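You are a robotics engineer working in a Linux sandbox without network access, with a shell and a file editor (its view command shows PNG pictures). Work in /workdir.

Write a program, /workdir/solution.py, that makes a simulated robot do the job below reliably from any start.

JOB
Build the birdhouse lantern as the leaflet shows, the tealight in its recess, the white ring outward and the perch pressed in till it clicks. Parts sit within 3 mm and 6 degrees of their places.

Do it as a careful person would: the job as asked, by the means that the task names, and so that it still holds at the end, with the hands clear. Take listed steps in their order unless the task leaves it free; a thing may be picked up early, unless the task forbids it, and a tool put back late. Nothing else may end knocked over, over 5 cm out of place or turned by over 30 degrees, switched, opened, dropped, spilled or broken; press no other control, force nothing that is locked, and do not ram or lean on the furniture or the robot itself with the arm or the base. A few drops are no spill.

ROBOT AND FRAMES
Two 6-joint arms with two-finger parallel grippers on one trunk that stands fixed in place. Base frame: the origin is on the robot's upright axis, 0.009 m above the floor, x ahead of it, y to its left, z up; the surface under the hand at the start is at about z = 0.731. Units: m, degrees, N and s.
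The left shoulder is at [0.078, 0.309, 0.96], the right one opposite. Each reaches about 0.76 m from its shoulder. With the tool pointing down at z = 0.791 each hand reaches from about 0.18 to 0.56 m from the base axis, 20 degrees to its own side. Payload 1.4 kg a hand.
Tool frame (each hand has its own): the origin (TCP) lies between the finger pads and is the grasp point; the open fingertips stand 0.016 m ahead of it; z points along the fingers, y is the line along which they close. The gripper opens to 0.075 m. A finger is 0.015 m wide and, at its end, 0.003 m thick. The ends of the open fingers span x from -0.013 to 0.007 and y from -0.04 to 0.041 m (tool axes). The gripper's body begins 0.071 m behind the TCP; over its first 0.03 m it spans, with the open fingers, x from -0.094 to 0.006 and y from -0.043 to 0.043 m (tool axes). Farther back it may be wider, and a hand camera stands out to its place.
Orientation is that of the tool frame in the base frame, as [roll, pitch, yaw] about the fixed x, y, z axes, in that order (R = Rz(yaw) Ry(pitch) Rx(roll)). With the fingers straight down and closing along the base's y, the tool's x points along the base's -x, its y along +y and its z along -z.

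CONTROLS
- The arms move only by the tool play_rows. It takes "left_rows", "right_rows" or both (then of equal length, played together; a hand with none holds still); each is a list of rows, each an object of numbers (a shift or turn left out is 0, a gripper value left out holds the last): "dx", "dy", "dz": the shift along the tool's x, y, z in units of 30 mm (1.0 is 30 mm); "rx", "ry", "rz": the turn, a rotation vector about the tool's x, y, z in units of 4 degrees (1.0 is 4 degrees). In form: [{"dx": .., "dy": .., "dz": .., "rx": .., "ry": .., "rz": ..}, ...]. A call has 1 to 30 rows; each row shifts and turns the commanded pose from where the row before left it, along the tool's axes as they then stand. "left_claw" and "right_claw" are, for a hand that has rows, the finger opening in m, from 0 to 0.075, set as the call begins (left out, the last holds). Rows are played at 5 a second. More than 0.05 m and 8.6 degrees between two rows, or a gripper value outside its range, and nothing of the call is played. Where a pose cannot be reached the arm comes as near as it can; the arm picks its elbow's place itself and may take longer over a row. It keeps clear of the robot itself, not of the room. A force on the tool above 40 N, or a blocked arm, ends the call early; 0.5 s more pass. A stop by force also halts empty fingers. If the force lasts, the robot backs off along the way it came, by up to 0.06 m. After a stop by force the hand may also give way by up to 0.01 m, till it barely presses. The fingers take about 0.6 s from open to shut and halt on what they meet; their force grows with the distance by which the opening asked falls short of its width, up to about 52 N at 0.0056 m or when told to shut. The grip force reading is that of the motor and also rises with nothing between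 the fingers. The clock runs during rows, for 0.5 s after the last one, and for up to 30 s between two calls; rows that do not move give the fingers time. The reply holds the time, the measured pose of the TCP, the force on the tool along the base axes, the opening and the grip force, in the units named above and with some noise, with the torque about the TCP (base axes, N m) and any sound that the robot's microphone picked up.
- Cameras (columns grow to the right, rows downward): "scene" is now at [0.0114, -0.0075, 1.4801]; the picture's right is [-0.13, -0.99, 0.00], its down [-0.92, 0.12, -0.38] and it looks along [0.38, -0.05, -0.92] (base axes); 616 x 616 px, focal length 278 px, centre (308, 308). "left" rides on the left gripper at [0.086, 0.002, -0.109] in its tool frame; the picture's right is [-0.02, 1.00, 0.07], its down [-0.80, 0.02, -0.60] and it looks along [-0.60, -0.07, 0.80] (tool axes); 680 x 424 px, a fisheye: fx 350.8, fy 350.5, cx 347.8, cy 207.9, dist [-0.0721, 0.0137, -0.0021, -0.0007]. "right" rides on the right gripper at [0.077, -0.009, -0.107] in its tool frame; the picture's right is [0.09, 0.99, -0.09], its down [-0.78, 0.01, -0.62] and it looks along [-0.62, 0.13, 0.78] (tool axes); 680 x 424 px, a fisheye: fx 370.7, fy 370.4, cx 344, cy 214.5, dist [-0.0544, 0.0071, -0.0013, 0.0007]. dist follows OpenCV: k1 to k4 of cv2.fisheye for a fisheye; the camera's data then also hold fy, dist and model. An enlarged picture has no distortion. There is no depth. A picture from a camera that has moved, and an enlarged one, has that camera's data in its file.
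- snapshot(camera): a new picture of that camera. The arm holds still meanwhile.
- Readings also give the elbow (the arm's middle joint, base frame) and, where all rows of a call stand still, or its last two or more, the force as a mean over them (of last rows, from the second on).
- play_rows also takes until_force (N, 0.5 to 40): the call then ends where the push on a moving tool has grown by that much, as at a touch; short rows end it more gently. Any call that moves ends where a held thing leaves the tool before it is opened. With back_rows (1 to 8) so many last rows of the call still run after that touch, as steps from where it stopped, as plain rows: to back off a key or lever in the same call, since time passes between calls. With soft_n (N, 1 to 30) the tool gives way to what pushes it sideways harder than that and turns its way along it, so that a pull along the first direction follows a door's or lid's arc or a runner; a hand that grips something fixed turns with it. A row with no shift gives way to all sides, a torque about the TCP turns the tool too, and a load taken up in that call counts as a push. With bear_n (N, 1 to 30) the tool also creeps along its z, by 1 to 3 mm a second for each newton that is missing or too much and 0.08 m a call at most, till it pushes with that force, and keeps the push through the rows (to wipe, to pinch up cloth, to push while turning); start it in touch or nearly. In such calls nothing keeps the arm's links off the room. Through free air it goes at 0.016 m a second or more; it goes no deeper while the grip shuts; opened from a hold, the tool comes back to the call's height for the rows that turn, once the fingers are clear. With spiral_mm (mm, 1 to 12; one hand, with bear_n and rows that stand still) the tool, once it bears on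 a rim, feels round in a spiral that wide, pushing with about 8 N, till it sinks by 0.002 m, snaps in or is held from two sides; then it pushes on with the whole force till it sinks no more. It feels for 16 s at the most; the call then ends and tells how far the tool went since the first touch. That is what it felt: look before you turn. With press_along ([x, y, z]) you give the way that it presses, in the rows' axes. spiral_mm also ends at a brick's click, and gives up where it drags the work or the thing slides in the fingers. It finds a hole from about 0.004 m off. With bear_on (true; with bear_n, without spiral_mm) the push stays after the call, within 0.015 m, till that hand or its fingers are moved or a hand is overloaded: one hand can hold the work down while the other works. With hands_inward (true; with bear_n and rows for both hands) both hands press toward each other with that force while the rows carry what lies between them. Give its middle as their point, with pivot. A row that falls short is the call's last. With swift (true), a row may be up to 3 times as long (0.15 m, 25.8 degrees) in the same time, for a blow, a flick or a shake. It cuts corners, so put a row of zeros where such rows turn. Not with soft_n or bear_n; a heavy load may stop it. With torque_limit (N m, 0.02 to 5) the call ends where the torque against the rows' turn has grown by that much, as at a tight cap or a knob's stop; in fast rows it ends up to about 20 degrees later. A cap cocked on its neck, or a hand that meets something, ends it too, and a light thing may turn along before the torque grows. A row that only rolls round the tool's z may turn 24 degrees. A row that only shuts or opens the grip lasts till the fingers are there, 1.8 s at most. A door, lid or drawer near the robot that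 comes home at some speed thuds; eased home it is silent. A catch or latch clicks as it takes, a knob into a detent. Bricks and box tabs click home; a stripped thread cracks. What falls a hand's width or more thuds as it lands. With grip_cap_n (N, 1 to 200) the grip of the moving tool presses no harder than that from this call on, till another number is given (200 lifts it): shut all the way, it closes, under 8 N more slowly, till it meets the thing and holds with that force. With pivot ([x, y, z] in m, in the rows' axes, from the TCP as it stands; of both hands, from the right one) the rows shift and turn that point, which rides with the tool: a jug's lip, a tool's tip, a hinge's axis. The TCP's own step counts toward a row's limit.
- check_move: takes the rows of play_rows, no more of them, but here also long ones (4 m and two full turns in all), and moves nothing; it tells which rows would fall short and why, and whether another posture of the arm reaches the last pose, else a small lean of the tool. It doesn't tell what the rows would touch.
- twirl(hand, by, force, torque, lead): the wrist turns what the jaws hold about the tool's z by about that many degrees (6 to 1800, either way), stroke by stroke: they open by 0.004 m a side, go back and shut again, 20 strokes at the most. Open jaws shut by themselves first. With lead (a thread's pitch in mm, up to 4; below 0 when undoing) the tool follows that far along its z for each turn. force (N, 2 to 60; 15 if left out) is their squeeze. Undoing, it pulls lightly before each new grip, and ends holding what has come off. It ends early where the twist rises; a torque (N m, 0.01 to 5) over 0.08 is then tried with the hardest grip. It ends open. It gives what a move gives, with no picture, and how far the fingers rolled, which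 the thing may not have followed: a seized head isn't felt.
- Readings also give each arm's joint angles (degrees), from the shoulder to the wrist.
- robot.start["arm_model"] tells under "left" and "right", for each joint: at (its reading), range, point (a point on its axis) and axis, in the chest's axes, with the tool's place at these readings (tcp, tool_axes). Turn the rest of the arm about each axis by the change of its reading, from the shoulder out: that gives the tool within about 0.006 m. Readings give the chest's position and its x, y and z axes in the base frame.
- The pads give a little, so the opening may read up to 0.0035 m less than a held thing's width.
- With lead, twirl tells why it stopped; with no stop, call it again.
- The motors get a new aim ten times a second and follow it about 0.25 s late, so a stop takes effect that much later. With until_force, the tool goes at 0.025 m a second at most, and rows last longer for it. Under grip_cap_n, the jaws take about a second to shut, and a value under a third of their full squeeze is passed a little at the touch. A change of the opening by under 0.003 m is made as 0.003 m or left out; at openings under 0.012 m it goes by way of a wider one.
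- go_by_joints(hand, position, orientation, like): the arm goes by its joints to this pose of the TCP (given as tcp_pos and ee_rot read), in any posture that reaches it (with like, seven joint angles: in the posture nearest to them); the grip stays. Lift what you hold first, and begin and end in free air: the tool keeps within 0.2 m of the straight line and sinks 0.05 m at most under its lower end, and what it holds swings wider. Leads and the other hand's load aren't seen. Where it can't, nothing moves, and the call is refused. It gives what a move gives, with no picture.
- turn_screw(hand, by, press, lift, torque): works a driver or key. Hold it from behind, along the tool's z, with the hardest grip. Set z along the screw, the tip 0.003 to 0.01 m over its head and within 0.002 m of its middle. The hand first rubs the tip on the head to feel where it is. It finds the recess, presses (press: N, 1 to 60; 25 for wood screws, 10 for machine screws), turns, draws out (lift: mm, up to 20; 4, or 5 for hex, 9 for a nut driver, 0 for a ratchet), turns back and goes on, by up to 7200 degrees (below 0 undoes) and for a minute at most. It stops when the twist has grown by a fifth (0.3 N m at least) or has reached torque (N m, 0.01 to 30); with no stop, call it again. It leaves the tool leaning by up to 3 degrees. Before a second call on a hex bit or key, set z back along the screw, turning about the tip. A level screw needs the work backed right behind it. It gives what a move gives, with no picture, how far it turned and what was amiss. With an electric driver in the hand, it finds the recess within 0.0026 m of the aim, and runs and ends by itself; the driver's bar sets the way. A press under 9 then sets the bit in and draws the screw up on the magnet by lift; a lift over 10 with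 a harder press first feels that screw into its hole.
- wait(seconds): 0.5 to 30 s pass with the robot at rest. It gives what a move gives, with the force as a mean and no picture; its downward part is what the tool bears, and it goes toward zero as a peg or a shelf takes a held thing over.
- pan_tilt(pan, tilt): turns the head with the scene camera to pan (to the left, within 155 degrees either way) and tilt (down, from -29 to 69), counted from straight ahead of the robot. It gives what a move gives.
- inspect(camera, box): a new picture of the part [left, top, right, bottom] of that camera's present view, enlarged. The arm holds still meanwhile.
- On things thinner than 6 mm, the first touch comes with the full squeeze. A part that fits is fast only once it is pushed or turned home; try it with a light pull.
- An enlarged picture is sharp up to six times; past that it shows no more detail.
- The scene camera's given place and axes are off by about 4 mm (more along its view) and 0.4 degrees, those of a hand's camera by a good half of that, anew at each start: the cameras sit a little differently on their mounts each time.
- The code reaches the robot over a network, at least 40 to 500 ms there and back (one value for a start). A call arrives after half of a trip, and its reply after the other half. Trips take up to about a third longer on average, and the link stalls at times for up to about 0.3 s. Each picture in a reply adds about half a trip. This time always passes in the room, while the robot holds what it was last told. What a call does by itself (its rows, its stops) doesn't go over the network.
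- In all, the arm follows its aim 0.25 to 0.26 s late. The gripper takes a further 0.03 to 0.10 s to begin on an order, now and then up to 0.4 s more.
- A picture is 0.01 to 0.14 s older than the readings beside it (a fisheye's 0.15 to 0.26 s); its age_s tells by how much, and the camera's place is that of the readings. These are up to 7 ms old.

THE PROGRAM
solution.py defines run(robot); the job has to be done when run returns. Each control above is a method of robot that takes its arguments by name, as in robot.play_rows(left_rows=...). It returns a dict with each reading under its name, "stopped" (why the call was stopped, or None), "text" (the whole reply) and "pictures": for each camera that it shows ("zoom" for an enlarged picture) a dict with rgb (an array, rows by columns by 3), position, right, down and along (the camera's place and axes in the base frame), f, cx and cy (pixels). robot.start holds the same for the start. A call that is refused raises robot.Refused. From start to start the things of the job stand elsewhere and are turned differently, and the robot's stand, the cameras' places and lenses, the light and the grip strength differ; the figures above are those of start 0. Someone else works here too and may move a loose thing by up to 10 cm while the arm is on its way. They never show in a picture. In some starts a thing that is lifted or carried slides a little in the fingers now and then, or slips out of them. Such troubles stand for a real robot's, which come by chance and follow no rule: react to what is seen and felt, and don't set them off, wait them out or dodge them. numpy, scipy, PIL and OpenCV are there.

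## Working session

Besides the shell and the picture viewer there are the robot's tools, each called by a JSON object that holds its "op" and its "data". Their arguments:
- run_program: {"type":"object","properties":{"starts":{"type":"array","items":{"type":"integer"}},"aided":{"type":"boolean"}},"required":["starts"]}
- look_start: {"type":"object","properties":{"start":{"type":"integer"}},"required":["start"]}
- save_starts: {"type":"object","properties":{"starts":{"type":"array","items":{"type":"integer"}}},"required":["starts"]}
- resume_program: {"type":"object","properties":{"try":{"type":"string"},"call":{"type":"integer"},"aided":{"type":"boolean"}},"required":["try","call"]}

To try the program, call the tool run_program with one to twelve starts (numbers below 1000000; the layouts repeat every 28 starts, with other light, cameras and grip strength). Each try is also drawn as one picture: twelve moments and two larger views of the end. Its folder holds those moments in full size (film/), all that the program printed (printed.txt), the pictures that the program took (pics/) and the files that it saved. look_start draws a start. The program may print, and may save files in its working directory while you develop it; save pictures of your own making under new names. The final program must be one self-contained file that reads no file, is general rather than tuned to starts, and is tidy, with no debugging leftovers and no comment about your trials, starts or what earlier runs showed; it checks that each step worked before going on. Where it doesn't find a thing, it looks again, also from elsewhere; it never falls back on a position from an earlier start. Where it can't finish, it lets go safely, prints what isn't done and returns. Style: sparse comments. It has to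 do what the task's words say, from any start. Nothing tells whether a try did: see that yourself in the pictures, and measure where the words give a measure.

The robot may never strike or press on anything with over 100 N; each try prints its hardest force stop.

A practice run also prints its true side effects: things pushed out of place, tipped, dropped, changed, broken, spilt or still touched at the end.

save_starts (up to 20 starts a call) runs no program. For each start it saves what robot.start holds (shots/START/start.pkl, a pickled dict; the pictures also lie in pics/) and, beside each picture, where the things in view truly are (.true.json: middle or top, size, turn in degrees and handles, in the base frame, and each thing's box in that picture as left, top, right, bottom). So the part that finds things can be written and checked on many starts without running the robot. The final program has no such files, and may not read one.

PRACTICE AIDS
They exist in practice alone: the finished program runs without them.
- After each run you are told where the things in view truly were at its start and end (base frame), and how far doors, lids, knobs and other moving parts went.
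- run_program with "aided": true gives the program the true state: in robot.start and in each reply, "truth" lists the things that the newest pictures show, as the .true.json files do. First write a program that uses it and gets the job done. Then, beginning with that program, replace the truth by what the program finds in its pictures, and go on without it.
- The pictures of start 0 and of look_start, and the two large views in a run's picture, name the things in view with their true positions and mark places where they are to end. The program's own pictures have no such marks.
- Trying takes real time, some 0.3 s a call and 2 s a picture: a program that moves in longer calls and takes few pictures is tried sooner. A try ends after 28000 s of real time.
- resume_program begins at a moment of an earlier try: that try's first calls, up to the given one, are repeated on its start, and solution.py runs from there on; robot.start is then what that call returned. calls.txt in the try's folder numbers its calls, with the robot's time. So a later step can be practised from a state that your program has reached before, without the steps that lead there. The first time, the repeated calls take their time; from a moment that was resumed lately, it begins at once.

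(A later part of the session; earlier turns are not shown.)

```bash
cd /workdir && cat src/d_fit.py src/e_robot.py
```

```text
# ---------------------------------------------------------------- fitting shapes to pictures

# hue, its range (degrees), and the least and most saturation
COLOURS = {"red": (0, 16, 0.52, 1), "yellow": (45, 14, 0.62, 1), "green": (103, 25, 0.4, 1), "teal": (166, 24, 0.35, 1),
           "blue": (218, 18, 0.38, 1), "brown": (20, 13, 0.3, 0.62), "white": (0, 180, 0, 0.42)}


def paint_map(rgb, colour):
    hue, reach, pale, full = COLOURS[colour]
    h, s, v = np.moveaxis(cv2.cvtColor(rgb.astype(np.float32) / 255, cv2.COLOR_RGB2HSV), -1, 0)
    if colour == "white":
        return np.clip((full - s) / 0.35, 0, 1) * np.clip((v - 0.35) / 0.55, 0, 1)
    light = 0.78 if colour == "brown" else 1
    misses = [(abs(wrap(h - hue, 360)) - reach) / 10, (pale - s) / 0.12, (s - full) / 0.12, (0.15 - v) / 0.1, (v - light) / 0.2]
    return np.clip(1 - np.max(misses, 0), 0, 1)


def sample(image, uv):
    flat = uv.reshape(len(uv), -1, 2).astype(np.float32)
    values = cv2.remap(image, flat, None, cv2.INTER_LINEAR, borderMode=cv2.BORDER_REPLICATE)
    return values.reshape(uv.shape[:-1] + image.shape[2:])


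class Track:
    """The edges of one part that one picture should show."""

    def __init__(self, view, part, blockers=(), most=None):
        self.view, self.part = view, part
        edges = part.shape.edges
        sight = unit(part.local(view.origin) - edges[:, 0])
        along, a, b = np.einsum("ni,nki->kn", sight, unit(edges[:, 1:]))
        sharp = (edges[:, 2] * edges[:, 3]).sum(1) < 0.8
        k = np.flatnonzero(np.where(sharp, np.maximum(a, b) > 0.05, a * b < 0) & (abs(along) < 0.98))
        k = k[view.sees(part.place(edges[k, 0]), 2)]
        if most and len(k):
            run = np.cumsum(norm(edges[k, 1]))
            k = k[np.unique(np.searchsorted(run, np.arange(most) * 0.618 % 1 * run[-1]))]
        for other in blockers:
            k = k[~other.hides(part.place(edges[k, 0]), view.origin)]
        self.edges, self.outline, self.colours = edges[k], (a * b < 0)[k], part.shape.colours[k]
        self.density = view.density(part.middle)
        self.support, self.extent = 0.0, (2 * norm(edges[k, 1]) * np.sqrt(1 - along[k] ** 2)).sum()

    def image_edges(self):
        """Pixels of the edge pieces, their half lengths, and normals that point off the part."""
        middle, half, a, b = self.edges.transpose(1, 0, 2)
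        uv, end, outside = self.view.project(self.part.place([middle, middle + half, middle + 1e-4 * (a + b)]))
        normal = unit(end - uv)[:, ::-1] * (1, -1)
        return uv, end - uv, normal * np.where((normal * (outside - uv)).sum(1) < 0, -1, 1)[:, None]

    def search(self, spread):
        """Looks across each edge piece for changes of colour, about spread (m) to either side."""
        self.spread = max(spread * self.density, 0.8)
        self.uv, half, self.normal = self.image_edges()
        step = max(0.5, self.spread / 6)
        count = int(3 * self.spread / step) + 4
        steps = np.arange(-count, count + 1) * step
        probes = (self.uv[:, None, None] + steps[:, None, None] * self.normal[:, None, None]
                  + np.linspace(-0.7, 0.7, 5)[:, None] * half[:, None, None])
        profile = sample(self.view.colours, probes).mean(2)
        slope = norm(profile[:, 2:] - profile[:, :-2])
        before, here, after = slope[:, :-2], slope[:, 1:-1], slope[:, 2:]
        peak = (here >= before) & (here > after)
        self.offsets = steps[2:-2] + step / 2 * (after - before) / np.maximum(2 * here - before - after, 1e-6) * peak
        self.strength = peak * here ** 2 / (here ** 2 + 2.5 ** 2) * np.sqrt(np.minimum(here, 30) / 30)
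        self.length = np.minimum(norm(half) / self.density / 0.0025, 1)

    def misses(self):
        """How far each piece is from its likeliest edge, and the weight of that."""
        moved = self.view.project(self.part.place(self.edges[:, 0])) - self.uv
        misses = self.offsets - (moved * self.normal).sum(1)[:, None]
        odds = self.strength * np.exp(-0.5 * (misses / self.spread) ** 2)
        self.hits = np.minimum(odds.max(1) / 0.3, 1)
        self.support = np.average(self.hits, weights=self.length)
        share = odds.max(1) / (odds.sum(1) + 0.08)
        weights = share * self.length / (self.spread ** 2 + (4e-4 * self.density) ** 2)
        return misses[np.arange(len(misses)), odds.argmax(1)], weights

    def flow(self, body):
        """How the pieces move in the picture for a step of the body."""
        sign = (body in self.part.chain) - (body in self.view.chain)
        if not sign:
            return np.zeros((len(self.edges), 2, 6))
        points = self.part.place(self.edges[:, 0])
        moved = self.view.project(points + 1e-5 * np.eye(3)[:, None]) - self.view.project(points)
        pull = sign * moved.transpose(1, 2, 0) / 1e-5
        return np.concatenate([pull, np.cross((points - body.origin)[:, None], pull)], -1)

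    def rates(self, body):
        return np.einsum("ni,nij->nj", self.normal, self.flow(body))

    def paint(self):
        """The share of the outline that has the part's own colour just inside it."""
        uv, _, normal = self.image_edges()
        inside = uv - normal * max(1.5, 0.0012 * self.density)
        shares = [paint_map(sample(self.view.rgb, inside[None, k]), colour)[0]
                  for colour in COLOURS if (k := self.outline & (self.colours == colour)).any()]
        return np.concatenate(shares).mean() if shares else 1.0


def fit(tracks, doubts, spreads, homes=None):
    """Moves the bodies in doubts till the tracks lie on their pictures' edges; gives their new covariance.

    A key of doubts is a body, or a tuple of bodies that share a covariance. homes holds the seats that the doubts
    are centred on, where these aren't the present ones.
    """
    bodies = [body for key in doubts for body in (key if isinstance(key, tuple) else [key])]
    homes = [Body((homes or {}).get(b, b.seat), b.parent) for b in bodies]
    H = prior = np.linalg.inv(block_diag(*doubts.values()))
    tracks = [t for t in tracks if len(t.edges)]
    for spread in spreads if tracks else ():
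        for track in tracks:
            track.search(spread / 1000)
        J = np.vstack([np.hstack([t.rates(b) for b in bodies]) for t in tracks])
        for _ in range(4):
            miss, weights = np.hstack([t.misses() for t in tracks])
            away = gap(np.array([home.T for home in homes]), np.array([b.T for b in bodies])).ravel()
            H = prior + J.T @ (J * weights[:, None])
            for body, step in zip(bodies, np.linalg.solve(H, J.T @ (weights * miss) - prior @ away).reshape(-1, 6)):
                body.put(nudged(body.T, step))
    return np.linalg.inv(H)


def harmonics(double):
    return np.stack([double.real, double.imag, (double ** 2).real, (double ** 2).imag])


class Chart:
    """A picture's edge directions and paints, prepared for sliding outlines over them."""

    def __init__(self, view):
        self.view = view
        gx, gy = (cv2.Sobel(view.colours, cv2.CV_32F, *d, scale=1 / 8) for d in ((1, 0), (0, 1)))
        double = ((gx + 1j * gy) ** 2).sum(-1)
        power = abs(double)
        weight = power / (power + 3.0 ** 2) * (np.minimum(power, 400) / 400) ** 0.15
        layers = [*(harmonics(double / (power + 1e-6)) * weight), *(paint_map(view.rgb, c) for c in COLOURS)]
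        self.layers = np.array([cv2.GaussianBlur(layer, (0, 0), 1.2) for layer in layers], np.float32)
        self.padded, self.border, self.spots = self.layers, 0, {}

    def slide(self, tracks, reach):
        """How well the tracks agree with the picture at each shift of up to reach pixels."""
        if self.border < 2 * reach:
            self.border = 2 * reach + 8
            self.padded = np.pad(self.layers, ((0, 0), (self.border,) * 2, (self.border,) * 2))
        windows = sliding_window_view(self.padded, (2 * reach + 1,) * 2, (1, 2))
        terms = []
        for track in tracks:
            uv, _, normal = track.image_edges()
            for layer, weights in enumerate(harmonics((normal @ (1, 1j)) ** 2)):
                terms.append(np.c_[np.full(len(uv), layer), uv, weights / 2])
            for layer, colour in enumerate(COLOURS, 4):
                k = track.outline & (track.colours == colour)
                for side, weight in ((-1.5, 0.6), (2.5, -0.3)) if k.any() else ():
                    terms.append(np.c_[np.full(k.sum(), layer), uv[k] + side * normal[k], np.full(k.sum(), weight)])
        terms = np.concatenate(terms)
        terms = terms[np.all((terms[:, 1:3] > -reach) & (terms[:, 1:3] < self.view.size - 1 + reach), 1)]
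        layer, u, v = np.round(terms[:, :3] + np.array([0, 1, 1]) * (self.border - reach)).astype(int).T
        total = np.tensordot(terms[:, 3].astype(np.float32), windows[layer, v, u], 1)
        return total / max(sum(len(t.edges) for t in tracks), 30)

    def patches(self, colour, width, count=150):
        """The pixels where the clearest patches of that colour and about that width are."""
        if (colour, width) not in self.spots:
            paint = self.layers[4 + list(COLOURS).index(colour)]
            scores = cv2.GaussianBlur(paint, (0, 0), 0.3 * width) - 0.9 * cv2.GaussianBlur(paint, (0, 0), 0.7 * width)
            v, u = np.nonzero((scores >= cv2.dilate(scores, np.ones((7, 7), np.uint8))) & (scores > 0.03))
            self.spots[colour, width] = np.c_[u, v][np.argsort(-scores[v, u])[:count]]
        return self.spots[colour, width]


@functools.lru_cache(5)
def chart_of(view, factor):
    return Chart(view.shrunk(factor))


def search(view, parts, body, doubt, blockers=(), span=100):
    """Tries the poses of body that its doubt allows, with the parts about span pixels wide; gives the best score."""
    corners = np.concatenate([p.corners for p in parts])
    width = norm(np.ptp(corners, axis=0)) * 0.75 * view.density(corners.mean(0))
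    factor = min(2 ** (round(2 * np.log2(span / width)) / 2), 1)
    chart, home = chart_of(view, factor), body.T
    tracks = [t for p in parts if len((t := Track(chart.view, p, blockers, 30 + 60 // len(parts))).edges)]
    if sum(len(t.edges) for t in tracks) < 6:
        return 0.0
    root = np.linalg.cholesky(doubt)
    flow = np.concatenate([t.flow(body) for t in tracks]) @ root
    shift = flow.mean(0)
    gain = shift.T @ np.linalg.inv(shift @ shift.T + 0.3 * np.eye(2))
    _, sizes, modes = np.linalg.svd((flow @ (np.eye(6) - gain @ shift)).reshape(-1, 6), full_matrices=False)
    counts = np.round(1.25 * sizes / np.sqrt(len(flow))).astype(int)
    trials = grid(*(np.arange(-n, n + 1) * 2.5 / (n + 0.5) for n in counts))
    reach = int(3 * np.linalg.norm(shift, 2)) + 2
    offsets = grid(*[np.arange(-reach, reach + 1)] * 2)[:, ::-1] @ gain.T
    results = []
    for trial in trials[norm(trials) < 2.6] @ modes @ (np.eye(6) - gain @ shift):
        body.put(nudged(home, root @ trial))
        scores = chart.slide(tracks, reach).ravel() - 0.003 * (norm(offsets) ** 2 + trial @ trial)
        results.append((scores.max(), trial + offsets[scores.argmax()]))
    score, step = max(results, key=lambda result: result[0])
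    body.put(nudged(home, root @ step))
    return score


# ---------------------------------------------------------------- the robot

WIDE_OPEN, FINGERTIP = 0.075, 0.016
HAND_MASS_AT = np.array([-0.03, 0, -0.11])
FINGER_RIBS = [(16, -5, 3), (8, -14, 4), (0, -22, 6), (-10, -33, 8), (-20, -44, 13), (-30, -57, 18), (-42, -88, 24),
               (-58, -92, 26)]
FINGER_BALLS = [(x, side * y, z, 0.5) for z, end, back in FINGER_RIBS for x in np.linspace(end, 6, 2 + (6 - end) // 20)
                for side in (1, -1) for y in (0.5, back)]
HAND_BALLS = np.array(FINGER_BALLS + [(x, y, -73, 15) for x in (-82, -56, -32, -6) for y in (-32, 0, 32)]
                      + [(-44, 0, z, 31) for z in (-100, -125, -150, -170)] + [(-78, 0, -96, 21), (90, -3, -120, 27)]
                      + [(x, 0, -120, 9) for x in (-5, 12, 29, 46, 63)]) / 1000


def hand_balls(opening):
    """Middles and radii of balls that cover a hand, in its tool frame."""
    middles, count = HAND_BALLS[:, :3].copy(), len(FINGER_BALLS)
    middles[:count, 1] += np.sign(middles[:count, 1]) * opening / 2
    return middles, HAND_BALLS[:, 3]


def hand_parts(opening, tool=None):
    return [Part(kind, pose(Y * side * opening / 2), 1.0, tool) for kind, side in (("finger", 1), ("thumb", -1), ("palm", 0))]


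def limb_balls(hand, T):
    """Middles and radii of balls that cover an arm from its shoulder to its wrist."""
    q = joints_of(hand, T)[0]
    shoulder, elbow, wrist, knuckle = np.moveaxis(arm_points(hand, q), -2, 0)
    across = np.stack([-np.sin(q[..., 0]), np.cos(q[..., 0]), 0 * q[..., 0]], -1)
    motor = np.cross(across, unit(wrist - knuckle))
    crook = elbow + 0.06 * np.cross(unit(wrist - elbow), across)
    middles = [a + (b - a) * t for a, b in ((shoulder, elbow), (crook, wrist)) for t in np.linspace(0, 1, 7)]
    middles += [knuckle + 0.06 * motor, (wrist + knuckle) / 2 + 0.05 * motor]
    return np.stack(middles, -2), np.array([0.048] * 9 + [0.04] * 5 + [0.04, 0.034])


class Errors:
    """A running estimate of how far the tools truly are from their readings.

    Shared by the arms: shift, yaw and scale of the scene camera's world. For each arm: joint offsets, play and
    sag under gravity, and a remainder that holds only near the posture of the last look.
    """

    SHARED = [0.007, 0.007, 0.006, 0.5 * DEG, 0.011]
    OWN = np.r_[np.array([0.5, 0.5, 0.5, 1.3, 1.3, 1.3, 0.35, 0.35, 0.35, 1, 1, 3, 3]) * DEG, np.ones(9)]

    def __init__(self, eye):
        self.eye, self.anchors = eye, {hand: np.zeros(6) for hand in HANDS}
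        self.covariance = np.diag(np.r_[self.SHARED, self.OWN, self.OWN] ** 2)
        self.state = np.zeros(len(self.covariance))
        self.columns = dict(zip(HANDS, np.split(np.arange(5, len(self.state)), 2)))
        for columns in self.columns.values():
            self.state[columns[6:9]] = 0.9 * DEG

    def kinship(self, hand, read):
        return np.exp(-(norm(joints_of(hand, read)[0] - self.anchors[hand]) / 0.7) ** 2)

    def rates(self, hand, read):
        points, axes = joint_axes(hand, read)
        out = read[:3, 3] - self.eye
        joints = np.c_[np.cross(axes, read[:3, 3] - points), axes].T
        levers = (np.cross(apply(read, HAND_MASS_AT) - points, -Z) * axes).sum(1)
        loaded = np.tanh(levers[3:] / (0.02, 0.02, 0.008))
        remainder = np.c_[joints * np.r_[0.15, 0.1, 0.1, 0.8 - 0.6 * loaded ** 2] * DEG, np.eye(6, 3) * 5e-4]
        J = np.zeros((6, len(self.state)))
        J[:3, :3], J[:, 3], J[:3, 4] = np.eye(3), np.r_[np.cross(Z, out), Z], out
        J[:, self.columns[hand]] = np.c_[joints, joints[:, 3:] * loaded, (joints * levers)[:, 1:5],
                                         remainder * self.kinship(hand, read)]
        return J

    def offset(self, hand, read):
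        return self.rates(hand, read) @ self.state

    def expect(self, arms):
        """Moves on to a look from the arms' present postures and gives the joint doubt of their poses."""
        for arm in arms:
            kin, local = self.kinship(arm.hand, arm.read), self.columns[arm.hand][13:]
            self.state[local] *= kin
            self.covariance[local] *= kin
            self.covariance[:, local] *= kin
            self.covariance[local, local] += 1 - 0.7 * kin ** 2
            self.anchors[arm.hand] = joints_of(arm.hand, arm.read)[0]
        J = np.vstack([self.rates(arm.hand, arm.read) for arm in arms])
        return J @ self.covariance @ J.T

    def learn(self, arms, before, after):
        """Takes in the poses that a look gave the arms, and how it narrowed their doubt."""
        J = np.vstack([self.rates(arm.hand, arm.read) for arm in arms])
        gain = self.covariance @ J.T @ np.linalg.inv(before)
        self.state += gain @ (np.concatenate([gap(arm.read, arm.T) for arm in arms]) - J @ self.state)
        narrowed = self.covariance - gain @ (before - after) @ gain.T
        self.covariance = (narrowed + narrowed.T) / 2

    def take_scale(self):
        """The factor by which the scene camera's world has to grow; it then counts as done."""
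        factor, self.state[4] = 1 / (1 + self.state[4]), 0
        return factor


class Arm(Body):
    """One arm. Its pose is the true one of its tool, as far as that is known."""

    def __init__(self, hand, robot, errors):
        super().__init__(np.eye(4))
        self.hand, self.robot, self.errors = hand, robot, errors
        self.load = self.other = None
        self.note(robot.start)
        self.aim, self.mount = self.read, Body(np.eye(4), self)
        self.lens = self.mounted(robot.start["pictures"][hand])

    def note(self, reply):
        angles = reply[self.hand + "_ee_rot"]
        self.read = pose(reply[self.hand + "_tcp_pos"], Rotation.from_euler("xyz", angles, degrees=True).as_matrix())
        self.opening, self.force = reply[self.hand + "_grip_width"], np.array(reply[self.hand + "_wrist_force"])
        self.reckon()

    def reckon(self):
        self.seat = nudged(self.read, self.errors.offset(self.hand, self.read))

    def setting(self, T):
        """The reading at which the tool truly is at T."""
        read = T
        for _ in range(3):
            read = nudged(T, -self.errors.offset(self.hand, read))
        return read

    def mounted(self, picture):
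        view = View.of(picture)
        view.seat, view.parent = inverse(self.read) @ view.seat, self.mount
        return view

    def hides(self, points, eye):
        middles, radii = limb_balls(self.hand, self.T)
        rays = unit(points - eye)
        along = np.clip(rays @ (middles - eye).T, 0.03, norm(points - eye)[:, None])
        hidden = (norm(eye + along[..., None] * rays[:, None] - middles) < radii).any(1)
        for part in hand_parts(self.opening, self):
            hidden[~hidden] = part.hides(points[~hidden], eye)
        return hidden

    def distance(self, points):
        middles, radii = limb_balls(self.hand, self.T)
        limbs = (norm(points[..., None, :] - middles) - radii).min(-1)
        return np.min([limbs] + [part.distance(points) for part in hand_parts(self.opening, self)], 0)

    def play(self, aims, **options):
        """Sends the commanded pose through aims. Gives the last reply."""
        for first in range(0, len(aims), 30):
            poses = np.array([self.aim, *aims[first:first + 30]])
            steps = inverse(poses[:-1]) @ poses[1:]
            rows = [dict(zip(("dx", "dy", "dz", "rx", "ry", "rz"), map(float, row)))
                    for row in np.c_[steps[:, :3, 3] / 0.03, turn_vector(steps[:, :3, :3]) / (4 * DEG)]]
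            reply = self.robot.play_rows(**{self.hand + "_rows": rows}, **options)
            self.note(reply)
            self.other.note(reply)
            if reply["stopped"] or "out of reach" in reply["text"]:
                self.aim = self.read
                break
            self.aim = poses[-1]
        return reply

    def move(self, T, stride=0.02, **options):
        """Takes the tool straight to T."""
        step = gap(self.read, self.setting(T))
        count = int(max(norm(step[:3]) / stride, norm(step[3:]) / (5 * DEG))) + 1
        return self.play(nudged(self.aim, np.r_[1:count + 1, count][:, None] / count * step), **options)

    def steer(self, T, points=((0, 0, 0),), within=0.0008, tries=3):
        """Moves to T and works against the joints' friction till these points of the tool are in place."""
        for _ in range(tries):
            if self.move(T)["stopped"]:
                raise Trouble(f"the {self.hand} hand met something")
            if norm((apply(self.T, points) - apply(T, points)) * (1, 1, 0.5)).max() < within:
                break

    def grip(self, opening, force=200):
        return self.play([self.aim] * 2, **{self.hand + "_claw": float(np.clip(opening, 0, WIDE_OPEN))}, grip_cap_n=force)
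```

```bash
cd /workdir && cat src/f_find.py src/g_site.py
```

```text
# ---------------------------------------------------------------- finding things on the bench

# the colour by which a thing is spotted, and the width of that patch (m)
PATCHES = {"floor": ("brown", 0.12), "roof": ("red", 0.12), "bird": ("blue", 0.022), "perch": ("red", 0.015),
           "tealight": ("white", 0.034), "gable wall": ("green", 0.06), "entrance wall": ("yellow", 0.06),
           "low wall": ("teal", 0.06)}
FLAT = [(90, 0, 0), (-90, 0, 0)]
RESTS = {"floor": [(0, 0, 0)], "post rack": [(0, 0, 0)], "roof": [(0, 0, 0), *FLAT], "bird": [(0, 0, 0), *FLAT], "perch": [(0, 0, 0)],
         "tealight": [(0, 0, 0)], "post": [(0, 0, 0), *FLAT, (0, 90, 0), (0, -90, 0)], "low wall": FLAT[:1],
         "gable wall": FLAT[:1], "entrance wall": FLAT}
HALF_TURN = np.diag([-1.0, -1, 1, 1])
FINE = (2, 1.2, 0.7, 0.4)


def overhead(views, f=700):
    """Joins pictures of the scene camera into one that looks straight down."""
    right = unit(views[0].T[:3, 0] * (1, 1, 0))
    R, size = np.column_stack([right, np.cross(-Z, right), -Z]), (int(1.8 * f), int(1.25 * f))
    centre, rgb = (size[0] / 2, size[1] + 0.12 * f), np.zeros((*size[::-1], 3), np.uint8)

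    def lens(focal, middle):
        return np.array([[focal, 0, middle[0]], [0, focal, middle[1]], [0, 0, 1]])

    for view in views:
        H = lens(f, centre) @ R.T @ view.T[:3, :3] @ np.linalg.inv(lens(view.f[0], view.centre))
        cv2.warpPerspective(view.rgb, H, size, rgb, borderMode=cv2.BORDER_TRANSPARENT)
    return View(rgb, pose(views[0].origin, R), f, centre)


def likeness(tracks):
    """How well fitted tracks agree with their pictures in edges and in colour, from 0 to 1."""
    tracks = [t for t in tracks if len(t.edges)]
    total = sum(t.extent for t in tracks)
    return sum(t.support * (0.4 + 0.6 * t.paint()) * t.extent for t in tracks) / (total + 0.005)


def best_first(scored):
    return sorted(scored, key=lambda entry: -entry[0])


def print_marks(view, leaflet):
    """How much a leaflet's face looks like paper with a bold title, from 0 to 1."""
    def face(across, up):
        return sample(view.rgb, view.project(leaflet.place(grid(across, up, [0]) @ LEAFLET_FACE / 1000))[None])[0]

    paper = np.median(face(range(-200, 200, 20), range(20, 300, 20)), 0)
    rim = np.mean(norm(face(range(-200, 200, 10), (14, 150, 286)) / paper - 1) < 0.25)
    title = face(range(-200, 0, 2), (298, 303, 308)).reshape(5, -1, 3)
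    ink = np.median((title.max(-1) < 0.72 * paper.max()).mean(1))
    return min(ink / 0.25, (1 - ink) / 0.2, 1) * min(rim / 0.7, 1) * (paper.min() > 0.68 * paper.max())


def find_leaflets(view, level):
    found, leaflets = [], []
    for u, v, swing in grid(np.linspace(0.06, 0.94, 9), np.linspace(0.3, 0.55, 4), (-45, -15, 15, 45)):
        foot = view.on_level(view.size * (u, v), level)
        part = Part("leaflet", upright(foot, np.arctan2(foot[1], foot[0]) + (swing - 90) * DEG))
        found.append((search(view, [part], part, part.doubt([40, 40, 20, 0, 0, 7]), (), 60), part))
    found = [(search(view, [p], p, p.doubt([12, 12, 20, 0, 0, 3]), (), 130) * print_marks(view, p), p)
             for _, p in best_first(found)[:60]]
    for score, part in best_first(found):
        part.rescale((view.origin[2] - level) / (view.origin[2] - part.origin[2]), view.origin)
        if score > 0.22 and view.sees(part.middle) and all(norm(part.middle - p.middle) > 0.42 for p in leaflets):
            leaflets.append(part)
            part.score = score
    return leaflets


def resting(kind, scale):
    """The poses in which a part can lie on the bench, the usual one first."""
    R = turn(np.array(RESTS[kind]) * DEG)
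    ends = SHAPES[kind].edges[:, 0] + np.array([1, -1])[:, None, None] * SHAPES[kind].edges[:, 1]
    return pose(-(ends.reshape(-1, 3) @ R[:, 2].T).min(0)[:, None] * Z * scale, R)


def shows_ring(view, wall):
    """Whether the wall's front face, as it is placed, shows white round the entrance."""
    band = wall.place(np.c_[ring(34, (0, 76))[1:12], np.full(11, 2.5)] @ SIDEWAYS / 1000)
    colours = sample(view.rgb, view.project(band)[None])[0]
    return np.median(colours.min(1) / (colours.max(1) + 1.0)) > 0.55


class Survey:
    """Pictures of the bench from the scene camera, in which things are found."""

    def __init__(self, wide, tiles, level, blockers):
        self.wide, self.tiles, self.level, self.blockers = wide, tiles, level, list(blockers)
        self.map = overhead([wide, *tiles])

    def refine(self, part, sigmas, others=(), spreads=FINE):
        tracks = [Track(tile, part, [part, *others, *self.blockers]) for tile in self.tiles]
        fit(tracks, {part: part.doubt(sigmas, None if part.parent else pose(part.middle))}, spreads)
        return likeness(tracks)

    def seeds(self, part, near):
        """Shifts that would put the part on each patch of its colour, and their spread (mm)."""
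        if part.kind in PATCHES:
            (colour, width), chart = PATCHES[part.kind], chart_of(self.map, 0.5)
            uv = 2 * chart.patches(colour, width * chart.view.f[0] / (self.map.origin[2] - self.level))
            mark, spread, count = part.place(part.shape.edges[part.shape.colours == colour, 0].mean(0)), 6 + 150 * width, 14
        else:
            uv = grid(*(np.arange(60, n, 120) for n in self.map.size))
            mark, spread, count = part.middle, 25, len(uv)
        spots = self.map.on_level(uv, mark[2])
        good = np.min([norm((spots - arm_base(hand))[:, :2]) for hand in HANDS], 0) < 0.8
        if near is not None:
            good &= norm((spots - near)[:, :2]) < 0.22
        for blocker in self.blockers:
            good &= ~blocker.hides(spots + Z * 0.015, self.map.origin)
        return spots[good][:count] - mark, spread

    def find(self, kind, scale, rests=(np.eye(4),), near=None, rise=0):
        """Matches for a thing of that kind in one of these resting poses, each with its likeness, the best first."""
        found, distinct = [], []
        for rest, yaw in itertools.product(rests, range(0, SYMMETRY.get(kind, 360), 30)):
            model = Part(kind, upright(Z * self.level, yaw * DEG) @ rest, scale)
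            shifts, spread = self.seeds(model, near)
            for shift in shifts:
                part = model.at(shifted(model.T, shift))
                doubt = part.doubt([spread, spread, rise, 0, 0, 7], pose(part.middle))
                found.append((search(self.map, [part], part, doubt, [part], 70), part))
        for _, part in best_first(found):
            if len(distinct) < 8 and all(norm(part.corners - p.corners).max() > 0.006 for p in distinct):
                distinct.append(part)
        return best_first((self.refine(part, [3, 3, rise, 0, 0, 4]), part) for part in distinct)

    def best_of(self, options, sigmas, others=()):
        return best_first((self.refine(part, sigmas, others), part) for part in options)[0]

    def post_rack(self, scale):
        """The rack and its posts, each turned as its grooves show."""
        found = []
        for (_, match), yaw in itertools.product(self.find("post rack", scale), (0, np.pi)):
            rack = match.at(match.T @ upright(0 * Z, yaw))
            posts = [Part("post", spot(x, y, 16, 0, scale), scale, rack) for x, y in RACK_SOCKETS]
            found.append((np.mean([self.refine(post, [1, 1, 0, 0, 0, 4], [rack, *posts]) for post in posts]), rack, posts))
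        score, rack, posts = best_first(found)[0]
        for post in posts:
            others = [rack, *(p for p in posts if p is not post)]
            turns = [post.at(post.T @ upright(0 * Z, k * np.pi / 2)) for k in range(4)]
            post.put(self.best_of(turns, [0.3, 0.3, 0.5, 0, 0, 2], others)[1].T)
        return score, [rack, *posts]

    def wall_rack(self, scale):
        """The rack and its walls, the entrance wall turned as its white ring shows."""
        found = []
        for (_, gable), (x, y) in itertools.product(self.find("gable wall", scale, [pose(Z * 0.005)])[:2], RACK_SLOTS):
            rack = Part("wall rack", gable.T @ inverse(spot(x, y, 5, 0, scale)), scale)
            order = (("gable wall", x, y), ("entrance wall", -x, y), ("low wall", x, -y), ("low wall", -x, -y))
            parts = [rack] + [Part(kind, spot(a, b, 5, 0, scale), scale, rack) for kind, a, b in order]
            found.append((search(self.map, parts, rack, rack.doubt([8, 8, 0, 0, 0, 4], gable.T), parts, 130), parts))
        parts = best_first(found)[0][1]
        self.refine(parts[0], [3, 3, 0, 0, 0, 2], parts)
        for wall in parts[1:]:
            search(self.map, [wall], wall, wall.doubt([4, 0.3, 0, 3, 0, 0.5]), parts)
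        score = np.mean([self.refine(wall, [2, 0.4, 0, 2, 0, 0.7], parts) for wall in parts[1:]])
        if parts[2].local(self.map.origin)[1] > 0:
            parts[2].seat = parts[2].seat @ HALF_TURN
        if not shows_ring(self.map, parts[2]):
            parts[2].seat = parts[2].seat @ HALF_TURN
        return score, parts

    def kit(self):
        """All of the kit, the floor first."""
        eye = self.map.origin
        score, floor = self.find("floor", 1.0, rise=35)[0]
        floor.rescale((eye[2] - self.level) / (eye[2] - floor.origin[2]), eye)
        parts, scores = [floor], {"floor": score}
        for kind in ("roof", "wall rack", "post rack", "bird", "perch", "tealight"):
            if kind.endswith("rack"):
                scores[kind], group = self.wall_rack(floor.scale) if kind == "wall rack" else self.post_rack(floor.scale)
            else:
                scores[kind], *group = self.find(kind, floor.scale, resting(kind, floor.scale)[:1])[0]
            parts += group
            self.blockers += group
        self.scores = scores
        return parts


# ---------------------------------------------------------------- keeping track of the bench

WALLS = ("low wall", "gable wall", "entrance wall")
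SEEN = 0.42


def leeway(part, factor=1.0):
    """How far a part may have strayed since it was last seen, as a covariance."""
    if isinstance(part.parent, Arm):
        return part.doubt([factor, 0.4, factor, 0.5 * factor ** 0.5, 1.2 * factor, 0.5 * factor ** 0.5], part.parent.T)
    if part.parent is None:
        return part.doubt(np.array([1, 1, 0, 0, 0, 0.08 / norm(part.shape.high - part.shape.low)]) * factor, pose(part.middle))
    sigmas = {"post": (0.3, 0.3, 0.02, 0.05, 0.05, 2), "tealight": (0.5, 0.5, 0.1, 0.1, 0.1, 0),
              "bird": (0.3, 0.3, 0.2, 1, 1, 2), "perch": (0.3, 0.2, 0.2, 2, 1, 1), "roof": (1, 1, 0.4, 0.3, 0.7, 0.7)}
    return part.doubt(np.array(sigmas.get(part.kind, (0.8, 0.3, 0.1, 0.7, 0.1, 0.4))) * factor)


class Site:
    """The robot and what it knows of the bench."""

    def __init__(self, robot):
        self.robot, self.head = robot, View.of(robot.start["pictures"]["scene"])
        self.errors = Errors(self.head.origin)
        self.arms = tuple(Arm(hand, robot, self.errors) for hand in HANDS)
        self.arms[0].other, self.arms[1].other = self.arms[::-1]
        self.level, self.scale = 0.74, 1.0
        self.parts, self.plate, self.leaflets = [], Part("plate", np.eye(4)), []

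    @property
    def things(self):
        return [*self.parts, *self.leaflets, self.plate]

    def all_of(self, kind):
        return [part for part in self.parts if part.kind == kind]

    def riders(self, body):
        return [part for part in self.parts if body in part.chain]

    def rescale(self, factor):
        eye = self.head.origin
        for part in self.parts + self.leaflets:
            if isinstance(part.parent, Arm):
                part.put(shifted(part.T, (part.origin - part.parent.lens.origin) * (factor - 1)))
                part.scale *= factor
            else:
                part.rescale(factor, eye)
        self.level, self.scale = eye[2] + (self.level - eye[2]) * factor, self.scale * factor

    def enlarge(self, arm, box):
        """An enlarged picture from the arm's camera, or with no arm from the scene camera."""
        picture = self.robot.inspect(camera=arm.hand if arm else "scene", box=[int(v) for v in box])["pictures"]["zoom"]
        return arm.mounted(picture) if arm else View.of(picture)

    def picture(self, arm, points):
        lens = arm.lens if arm else self.head
        uv = np.clip(lens.project(points), 0, lens.size)
        half = np.clip(np.ptp(uv, axis=0).max() / 2 + (14 if arm else 6), lens.size[0] / 12, lens.size[1] / 2)
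        middle = np.clip((uv.min(0) + uv.max(0)) / 2, half, lens.size - half)
        return self.enlarge(arm, np.r_[middle - half, middle + half])

    def calibrate(self, arm):
        """Finds how the hand's camera truly sits, from its view of the fingers."""
        tracks = []
        for opening in (0.02, WIDE_OPEN):
            arm.grip(opening)
            view = self.picture(arm, apply(arm.T, grid([0], (-0.05, 0.05), (-0.01, 0.02))))
            view = View(np.uint8(np.sqrt(view.rgb * 255.0)), view.seat, view.f, view.centre, None, view.parent)
            tracks += [Track(view, part, [part]) for part in hand_parts(arm.opening, arm)[:2]]
        fit(tracks, {arm.mount: arm.mount.doubt([2, 2, 3, 0.25, 0.25, 0.25], arm.lens.T)}, (2, 2, 1.5, 1, 0.6, 0.3, 0.2))

    def tracks(self, view, parts):
        blockers = [*self.things, *self.arms]
        return [t for part in parts if len((t := Track(view, part, blockers)).edges)]

    def look(self, parts, arms, scene=True, unsure=()):
        """Fits the parts and the arms' poses to new pictures. Gives each part's likeness, if it is in sight.

        The parts in unsure are searched for some millimetres around; the others show where the cameras are.
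        """
        views = []
        for arm in [None] * scene + list(arms):
            tracks = self.tracks(arm.lens if arm else self.head, parts)
            if sum(t.extent for t in tracks) > (0.02 if arm else 0.07):
                views.append(self.picture(arm, np.concatenate([t.part.place(t.edges[:, 0]) for t in tracks])))
        return self.study(views, parts, unsure)

    def study(self, views, parts, unsure):
        before = self.errors.expect(self.arms)
        doubts = {self.arms: before} | {part: leeway(part, 3 if part in unsure else 1) for part in parts}
        focus = pose(np.mean([part.middle for part in parts], 0))
        doubts |= {view: view.doubt([0.2, 0.2, 2, 0.3, 0.3, 0], focus) for view in views if not view.parent}
        homes = {body: body.seat for body in (*self.arms, *parts, *views)}
        views = [view for view in views if self.register(view, parts, unsure, doubts, homes)]
        for part in unsure:
            self.recover(part, views, doubts[part])
        tracks = [t for view in views for t in self.tracks(view, parts)]
        self.errors.learn(self.arms, before, fit(tracks, doubts, (1.2, 0.7, 0.4, 0.3), homes)[:12, :12])
        likenesses = {part: max(likeness([t]) for t in own) for part in parts
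                      if (own := [t for t in tracks if t.part is part and t.extent > 0.02])}
        self.rescale(self.errors.take_scale())
        for arm in self.arms:
            arm.reckon()
        return likenesses

    def register(self, view, parts, unsure, doubts, homes):
        """Lines a picture up with the parts that stand still in it. Tells whether it can be used."""
        arm = view.chain[-1] if view.parent else None
        outside = [p for p in parts if arm not in p.chain and (arm or not isinstance(p.parent, Arm))]
        anchors = [p for p in outside if p not in unsure] or outside
        if not anchors:
            return True
        body = arm or anchors[0].chain[-1]
        doubt = body.doubt([2, 2, 0, 0, 0, 1], pose(anchors[0].middle))
        if arm:
            k = 6 * self.arms.index(arm)
            doubt = doubt + doubts[self.arms][k:k + 6, k:k + 6]
        for factor in (1, 4):
            search(view, anchors, body, doubt * factor, [*self.things, *self.arms])
            tracks = self.tracks(view, anchors)
            fit(tracks, {body: doubt * factor}, (2, 1.2, 0.7), homes)
            if likeness(tracks) > SEEN:
                return True
            body.seat = homes[body]
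        return False

    def recover(self, part, views, doubt):
        """Searches each picture for the part and keeps the pose that suits them all best."""
        home, trials = part.seat, []
        for view in (None, *views):
            part.seat = home
            if view:
                search(view, [part], part, doubt, [*self.things, *self.arms])
            tracks = [t for v in views for t in self.tracks(v, [part])]
            fit(tracks, {part: doubt}, (1.5, 0.9, 0.5), {part: home})
            trials.append((likeness(tracks), part.seat))
            if trials[-1][0] > 0.72:
                break
        part.seat = best_first(trials)[0][1]

    def survey(self):
        """New pictures of the whole bench."""
        wide = View.of(self.robot.snapshot(camera="scene")["pictures"]["scene"])
        corners = wide.centre + grid((-0.6, -0.21, 0.18), (-0.4, -0.01)) * wide.f
        tiles = [self.enlarge(None, np.r_[corner, corner + 0.42 * wide.f]) for corner in corners]
        return Survey(wide, tiles, self.level, [*self.leaflets, self.plate, *self.arms])
```

```bash
cd /workdir && cat src/h_plan.py
```

```text
# ---------------------------------------------------------------- grasps, reach and routes

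def around(a, b, step):
    return [a * np.cos(t) + b * np.sin(t) for t in np.arange(0, 360, step) * DEG]


# closing axes, and for each point of contact: x, y, z, width, how far the fingertips pass it (mm), and a cost
GABLE_HOLDS = ((Y, -Y), [(0, 0, 106, 4, 10, 0), (0, 0, 12, 4, 10, 0.5)]
               + [(side * x, 0, z, 4, 9, cost) for side in (1, -1)
                  for x, z, cost in ((16, 98, 0.3), (31, 91, 0.8), (32, 60, 0.5), (32, 20, 0.7))])
HOLDS = {
    "tealight": (around(X, Y, 15), [(0, 0, 12, 38, 5, 0), (0, 0, 15, 38, 5, 0.4)]),
    "post": (around(X, Y, 90), [(0, 0, 70, 20, 10, 0), (0, 0, 56, 20, 10, 0.2), (0, 0, 38, 20, 10, 0.5), (0, 0, 12, 20, 10, 0.5)]),
    "low wall": ((Y, -Y), [(0, 0, 70, 4, 9, 0), (0, 0, 11, 4, 10, 0.5)]
                 + [(side * x, 0, z, 4, 8, cost) for side in (1, -1)
                    for x, z, cost in ((14, 72, 0.3), (25, 72, 0.8), (26, 40, 0.5), (25, 12, 0.7))]),
    "gable wall": GABLE_HOLDS,
    "entrance wall": GABLE_HOLDS,
    "perch": (around(Y, Z, 30), [(-32, 0, 0, 15, 4.5, 0.3), (-32, 0, 0, 15, 2.5, 1), (-32, 0, 0, 15, 8, 0), (-9, 0, 0, 15, 4, 2)]),
    "roof": ((X, -X), [(0, y, 67, 16, 8, abs(y) / 35) for y in (0, 22, -22, 44, -44)]),
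    "bird": ((Y, -Y), [(3, 0, 29, 12, 8, 0), (11, 0, 40, 12, 7, 0.5), (-17, 0, 29, 12, 7, 0.8)]),
}
SPARE, STANDOFF = 0.016, 0.045
# how deep each part goes into its place (mm), and how far it may slide home by itself (m)
DEPTHS = {"tealight": 5.5, "post": 11, "low wall": 80, "gable wall": 80, "entrance wall": 80, "perch": 7, "roof": 14, "bird": 10}
SLIDES = {"low wall": (0, 0.01, 0.02, 0.03), "gable wall": (0, 0.01, 0.02, 0.03), "entrance wall": (0, 0.01, 0.02, 0.03),
          "tealight": (0, 0.003)}


class Grasps:
    """The ways to hold a part: tool poses in its frame, with their points of contact, widths and costs."""

    def __init__(self, part):
        axes, points = HOLDS[part.kind]
        lengthwise = X if part.kind == "perch" else -Z
        turns = np.array([np.column_stack([np.cross(y, lengthwise), y, lengthwise]) for y in axes])
        turns = (turns[:, None] @ turn(np.arange(0, 360, 10)[:, None] * DEG * Y)).reshape(-1, 3, 3)
        points, turns = np.repeat(points, len(turns), 0), np.tile(turns, (len(points), 1, 1))
        contacts, widths = points[:, :3] * part.scale / 1000, points[:, 3] * part.scale / 1000
        T = pose(contacts + turns[..., 2] * (points[:, 4:5] / 1000 - FINGERTIP) + turns[..., 0] * 0.002, turns)
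        middles, radii = hand_balls(widths.max() + SPARE)
        free = (part.at(np.eye(4)).distance(apply(T, middles)) - radii).min(1) > 0.003
        self.T, self.contacts, self.widths, self.costs = T[free], contacts[free], widths[free], points[free, 5]
        self.opening = widths.max() + SPARE
        if isinstance(part.parent, Arm):
            self.T[-1] = inverse(part.seat)
            self.contacts[-1] = apply(self.T[-1], Z * 0.008)

    def clashes(self, first, second):
        """The cost of two hands on the part at once, for each pair of these grasps."""
        across = inverse(self.T[first])[:, None] @ self.T[second]
        apart = norm(self.contacts[first][:, None] - self.contacts[second])
        cost = np.where((across[..., 2, 2] < 0.3) & (apart > 0.018), 0.0, np.inf)
        (middles, radii), hand = hand_balls(self.opening), hand_parts(self.opening)
        for T in (across, inverse(across)):
            k = np.isfinite(cost)
            gaps = np.min([part.distance(apply(T[k], middles), 0.06) for part in hand], 0) - radii
            cost[k] += shortfall(gaps.min(1), 0.004, 0.016)
        return cost

    def chains(self, first, last, changes, limit):
        """Promising sequences of grasps with their costs, given the costs of starting and of ending with each."""
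        if not changes:
            return [((first + last).min(), [(first + last).argmin()])]
        if first.min() + last.min() >= limit:
            return []
        a, b = (np.argsort(c)[:min(np.isfinite(c).sum(), 60 // changes ** 2)] for c in (first, last + self.costs))
        if changes == 1:
            stages, cost = (a, b), first[a, None] + self.clashes(a, b)
        else:
            m = np.arange(0, len(self.T), 2)
            stages = (a, m, b)
            cost = (first[a, None] + self.clashes(a, m) + self.costs[m])[..., None] + self.clashes(m, b)
        cost = cost + (last + self.costs)[b]
        order = np.argsort(cost, axis=None)[np.arange(30) ** 2 // 3 % cost.size]
        return [(cost.flat[k], [stage[i] for stage, i in zip(stages, np.unravel_index(k, cost.shape))]) for k in order[1:]]


def backed(T, distance):
    """The tool drawn back from T along its fingers and upward."""
    return shifted(T, unit(Z - 1.5 * T[..., :3, 2]) * distance)


def shortfall(value, least, enough):
    """A cost that rises from 0 to 1 as the value falls from enough to least, and is endless below that."""
    return np.where(value < least, np.inf, np.clip((enough - value) / (enough - least), 0, 1) ** 2)


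def posture_cost(hand, T):
    return 1.5 * shortfall(joint_room(hand, T), 3 * DEG, 18 * DEG)


def drawn_out(seat, distance):
    """The pose of a part that is this far short of its seat."""
    return shifted(seat.T, (-seat.T[:3, 0] if seat.kind == "perch" else Z) * distance)


def depth_of(part):
    return DEPTHS[part.kind] * part.scale / 1000


def skewed(T, centre, angle):
    return pose(centre, turn(Z * angle)) @ shifted(T, -centre)


@dataclasses.dataclass
class Plan:
    """How a part gets to its seat: the arm that picks it up, the grasps in turn, and where it changes hands."""

    cost: float
    part: Part = None
    grasps: Grasps = None
    arm: Arm = None
    holds: tuple = ()
    meetings: tuple = ()
    skew: float = 0.0
    seat: Part = None
    slide: float = 0.0


class Planner:
    def __init__(self, site):
        self.site = site

    def gaps(self, arm, T, opening, things):
        """The free space around each ball of the arm with its tool at T, and the balls' radii."""
        (middles, radii), (limbs, girths) = hand_balls(opening), limb_balls(arm.hand, T)
        points, radii = np.concatenate([apply(T, middles), limbs[:, 3:]], 1), np.r_[radii, girths[3:]]
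        return self.distance(points, things) - radii, radii

    def distance(self, points, things):
        found = points[..., 2] - self.site.level
        for thing in things:
            found = np.minimum(found, thing.distance(points))
        return found

    def cost(self, arm, stations, opening, things):
        """The cost of each way of taking the tool through the stations: endless if out of reach or blocked."""
        cost = np.max([posture_cost(arm.hand, T) for T in stations], 0)
        crowding = np.zeros(len(cost))
        for T in stations:
            k = np.flatnonzero(np.isfinite(cost + crowding))
            if len(k):
                gaps, radii = self.gaps(arm, T[k], opening, things)
                crowding[k] = np.maximum(crowding[k], 0.7 * shortfall(gaps[:, radii < 0.001].min(1), 0.0003, 0.004)
                                         + 2.5 * shortfall(gaps[:, radii > 0.001].min(1), 0.004, 0.03))
        return cost + crowding

    def picks(self, arm, part, grasps):
        """For each grasp, the cost of picking the part up with it, and the skew that brings it into reach."""
        costs, skews = np.full(len(grasps.T), np.inf), np.zeros(len(grasps.T))
        if isinstance(part.parent, Arm):
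            costs[-1] = 0 if part.parent is arm else np.inf
            return costs, skews
        for skew in sorted(range(-35, 36, 5), key=abs) if part.kind != "tealight" else [0]:
            extra = abs(skew) / 4
            k = np.flatnonzero((costs > extra) & (extra < costs.min() + 4))
            T = skewed(part.T @ grasps.T[k], apply(part.T, grasps.contacts[k]), skew * DEG)
            cost = extra + grasps.costs[k] + self.cost(arm, [T, backed(T, 0.02), backed(T, STANDOFF), shifted(T, Z * 0.025)],
                                                       grasps.opening + abs(skew) * 0.001, self.site.things)
            better = cost < costs[k]
            costs[k[better]], skews[k[better]] = cost[better], skew * DEG
        return costs, skews

    def places(self, arm, seats, grasps, things):
        """For each grasp, the cost of putting the part in the best of the seats, that seat, and how far it slides."""
        ways = list(itertools.product(seats, SLIDES.get(seats[0].kind, (0,))))
        costs = np.full((len(ways), len(grasps.T)), np.inf)
        for cost, (seat, slide) in zip(costs, ways):
            k = np.flatnonzero(costs.min(0) > 60 * slide + 0.3)
            T, above = (drawn_out(seat, d) @ grasps.T[k] for d in (slide, depth_of(seat) + 0.015))
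            sight = unit(seat.origin - apply(T, arm.lens.seat[:3, 3]))
            cost[k] = (self.cost(arm, [T, above, backed(T, 0.035)], grasps.opening - 0.004, things) + 60 * slide
                       + shortfall(norm(sight[:, :2]), -0.1, 0.35) + 0.6 * (1 + T[:, 2, 2]))
        return costs.min(0), [ways[k] for k in costs.argmin(0)]

    @functools.cache
    def meeting_poses(self, hand):
        side = SIDE[hand]
        x, y, z, heading, dip, roll = grid((0.32, 0.4), (0,), (0.96, 1.03), np.arange(20, 140, 20) * DEG * -side,
                                           np.arange(-20, 61, 20) * DEG, np.arange(0, 360, 30) * DEG).T
        T = pose(np.c_[x, y, z], Rotation.from_euler("ZYZ", np.c_[heading, np.pi / 2 + dip, roll]).as_matrix())
        return T[(posture_cost(hand, T) < 0.5) & (apply(T, -WRIST_TO_TCP)[:, 1] * side > 0.07)]

    def handover(self, giver, grasps, first, second):
        """The cost of handing the part from one grasp to the other, and the giving tool's pose for it."""
        taker, across = giver.other, inverse(grasps.T[first]) @ grasps.T[second]
        T = self.meeting_poses(giver.hand)
        cost = posture_cost(giver.hand, T) + posture_cost(taker.hand, T @ across)
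        cost[apply(T @ across, -WRIST_TO_TCP)[:, 1] * SIDE[taker.hand] < 0.07] = np.inf
        T = T[np.argsort(cost)[:min(12, np.isfinite(cost).sum())]]
        things = [thing for thing in self.site.things if not isinstance(thing.parent, Arm)]
        cost = sum(self.cost(arm, [tool, tool @ pose(-Z * STANDOFF)], grasps.opening, things)
                   for arm, tool in ((giver, T), (taker, T @ across)))
        return (cost.min(), T[cost.argmin()]) if len(T) else (np.inf, None)

    def plan(self, part, grasps, picks, places, limit=np.inf):
        """The cheapest way to the seat, with the part changing hands twice at the most."""
        best = Plan(limit)
        for changes, arm in itertools.product(range(3), self.site.arms):
            (first, skews), (last, ways) = picks[arm], places[arm.other if changes == 1 else arm]
            for cost, holds in grasps.chains(first + 3.5 * changes, last, changes, best.cost):
                if cost > best.cost - 0.2:
                    break
                meetings = [self.handover(giver, grasps, *pair) for giver, pair in zip((arm, arm.other), zip(holds, holds[1:]))]
                cost += sum(extra for extra, _ in meetings)
                if cost < best.cost:
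                    best = Plan(cost, part, grasps, arm, holds, [T for _, T in meetings], skews[holds[0]], *ways[holds[-1]])
        return best

    def plans(self, parts, seat_groups):
        """A table of plans for taking each of these like parts to each group of seats."""
        grasps, arms = Grasps(parts[0]), self.site.arms
        things = [thing for thing in self.site.things if [thing] != parts]
        picks = [{arm: self.picks(arm, part, grasps) for arm in arms} for part in parts]
        places = [{arm: self.places(arm, seats, grasps, things) for arm in arms} for seats in seat_groups]
        return [[self.plan(part, grasps, pick, place) for place in places] for part, pick in zip(parts, picks)]

    def route(self, arm, T):
        """Commanded poses that take the tool to T clear of everything."""
        start, goal = (joints_of(arm.hand, read)[0] for read in (arm.aim, arm.setting(T)))

        def raised(q):
            """The posture itself, and others with the hand higher or nearer."""
            tool = tool_at(arm.hand, q)
            inward = unit((arm_base(arm.hand) - tool[:3, 3]) * (1, 1, 0))
            poses = shifted(tool, np.array([Z * 0.05, Z * 0.11, Z * 0.06 + inward * 0.08, Z * 0.14 + inward * 0.14]))
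            lifted = q - np.outer((15, 35), (0, 1, 0, 0, 0, 0)) * DEG
            return [q, *joints_of(arm.hand, poses[joint_room(arm.hand, poses) > 0])[0], *lifted]

        ways = [np.array([start, a, b, goal]) for a, b in itertools.product(raised(start), raised(goal))]
        ways += [np.array([start, a, (a + b) / 2 - np.array([0, 30, 0, 0, 0, 0]) * DEG, b, goal]) for _, a, b, _ in ways]
        ways.sort(key=lambda way: norm(np.diff(way, axis=0) * (1, 1, 1, 0.5, 0.5, 0.2)).sum())
        trials = []
        for way in ways:
            path = joint_path(arm.hand, way)
            trials.append((self.safety(arm, path, T), path))
            if trials[-1][0] > 0:
                break
        safety, path = best_first(trials)[0]
        if safety < -0.02:
            raise Trouble(f"no clear way for the {arm.hand} hand")
        return path[1:]

    def safety(self, arm, path, end):
        """By how much the path keeps more than the wanted distance, which is less near its ends."""
        dense = np.concatenate([nudged(path[:-1], gap(path[:-1], path[1:]) * t)[:, None] for t in (0, 0.5)], 1)
        dense = np.concatenate([dense.reshape(-1, 4, 4), path[-1:]])
        T = nudged(dense, np.linspace(gap(path[0], arm.T), gap(path[-1], end), len(dense)))
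        things = [thing for thing in self.site.things if thing is not arm.load] + [arm.other]
        gaps = self.gaps(arm, T, arm.opening, things)[0].min(1)
        if arm.load:
            points = apply(T @ arm.load.seat, arm.load.shape.points * arm.load.scale)
            gaps = np.minimum(gaps, self.distance(points, things).min(1))
        travelled = np.r_[0, np.cumsum(norm(gap(T[:-1], T[1:]) * np.repeat([1, 0.06], 3)))]
        wanted = np.minimum(0.7 * gaps[0] + 0.15 * travelled, 0.7 * gaps[-1] + 0.15 * (travelled[-1] - travelled))
        wanted = np.minimum(wanted - 0.003, 0.03)
        return (gaps - wanted).min() - 0.02 * (gaps < np.minimum(wanted, 0.003)).any()

    def lookout(self, arm, focus, stations):
        """A pose out of the other arm's way from which the arm's camera sees the focus."""
        side, eye = SIDE[arm.hand], self.site.head.origin
        swing, out, up, veer, roll = grid(np.arange(0, 81, 16) * DEG * side, (0.17, 0.24, 0.32), (-0.04, 0.02, 0.09),
                                          (-0.5, 0, 0.5), np.arange(0, 360, 30) * DEG).T
        points = arm_base(arm.hand) + np.c_[out * np.cos(swing), out * np.sin(swing), up]
        z = unit(focus - points)
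        y = unit(np.cross(Z, z))
        R = np.stack([np.cross(y, z), y, z], -1) @ turn(roll[:, None] * Z) @ turn(veer[:, None] * X + 0.35 * Y)
        T = np.concatenate([[arm.T], pose(points, R)])
        cost = posture_cost(arm.hand, T) + 2 * norm(T[:, :3, 3] - focus) + np.r_[-0.4, abs(veer)]
        sight = unit(apply(inverse(T), focus) - arm.lens.seat[:3, 3])
        cost += 5 * ((sight[:, 0] < -0.5) | (sight[:, 0] > -0.12) | (sight[:, 2] < 0.75))
        T, cost = T[np.isfinite(cost)], cost[np.isfinite(cost)]
        middles, radii = hand_balls(WIDE_OPEN)
        limbs, girths = limb_balls(arm.hand, T)
        points, radii = np.concatenate([apply(T, middles[::4]), limbs[:, 4:]], 1), np.r_[radii[::4], girths[4:]]
        others = np.concatenate([apply(stations, middles[::6]), limb_balls(arm.other.hand, stations)[0][:, 7:]], 1)
        cost += 4 * shortfall((KDTree(others.reshape(-1, 3)).query(points)[0] - radii).min(1), 0.06, 0.16)
        cost += 3 * shortfall((self.distance(points, self.site.things) - radii).min(1), 0.02, 0.045)
        for ray in unit(np.r_[stations[:, :3, 3], [focus]] - eye):
            cost += 0.6 * shortfall((norm(np.cross(points - eye, ray)) - radii).min(1) + 0.05, 0, 0.12)
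        if not np.isfinite(cost.min()):
            raise Trouble(f"no free place for the {arm.hand} hand")
        return T[cost.argmin()]


def joint_path(hand, postures):
    """Tool poses along straight lines between the postures, no farther apart than a row may be."""
    path = [tool_at(hand, postures[:1])]
    for a, b in zip(postures, postures[1:]):
        poses = tool_at(hand, np.linspace(a, b, 13))
        steps = gap(poses[:-1], poses[1:]) * 12
        count = int(np.ceil(max(norm(steps[:, :3]).max() / 0.04, norm(steps[:, 3:]).max() / (7.5 * DEG)) - 1e-6))
        if count:
            path.append(tool_at(hand, np.linspace(a, b, count + 1)[1:]))
    return np.concatenate(path + [tool_at(hand, postures[-1:])])
```

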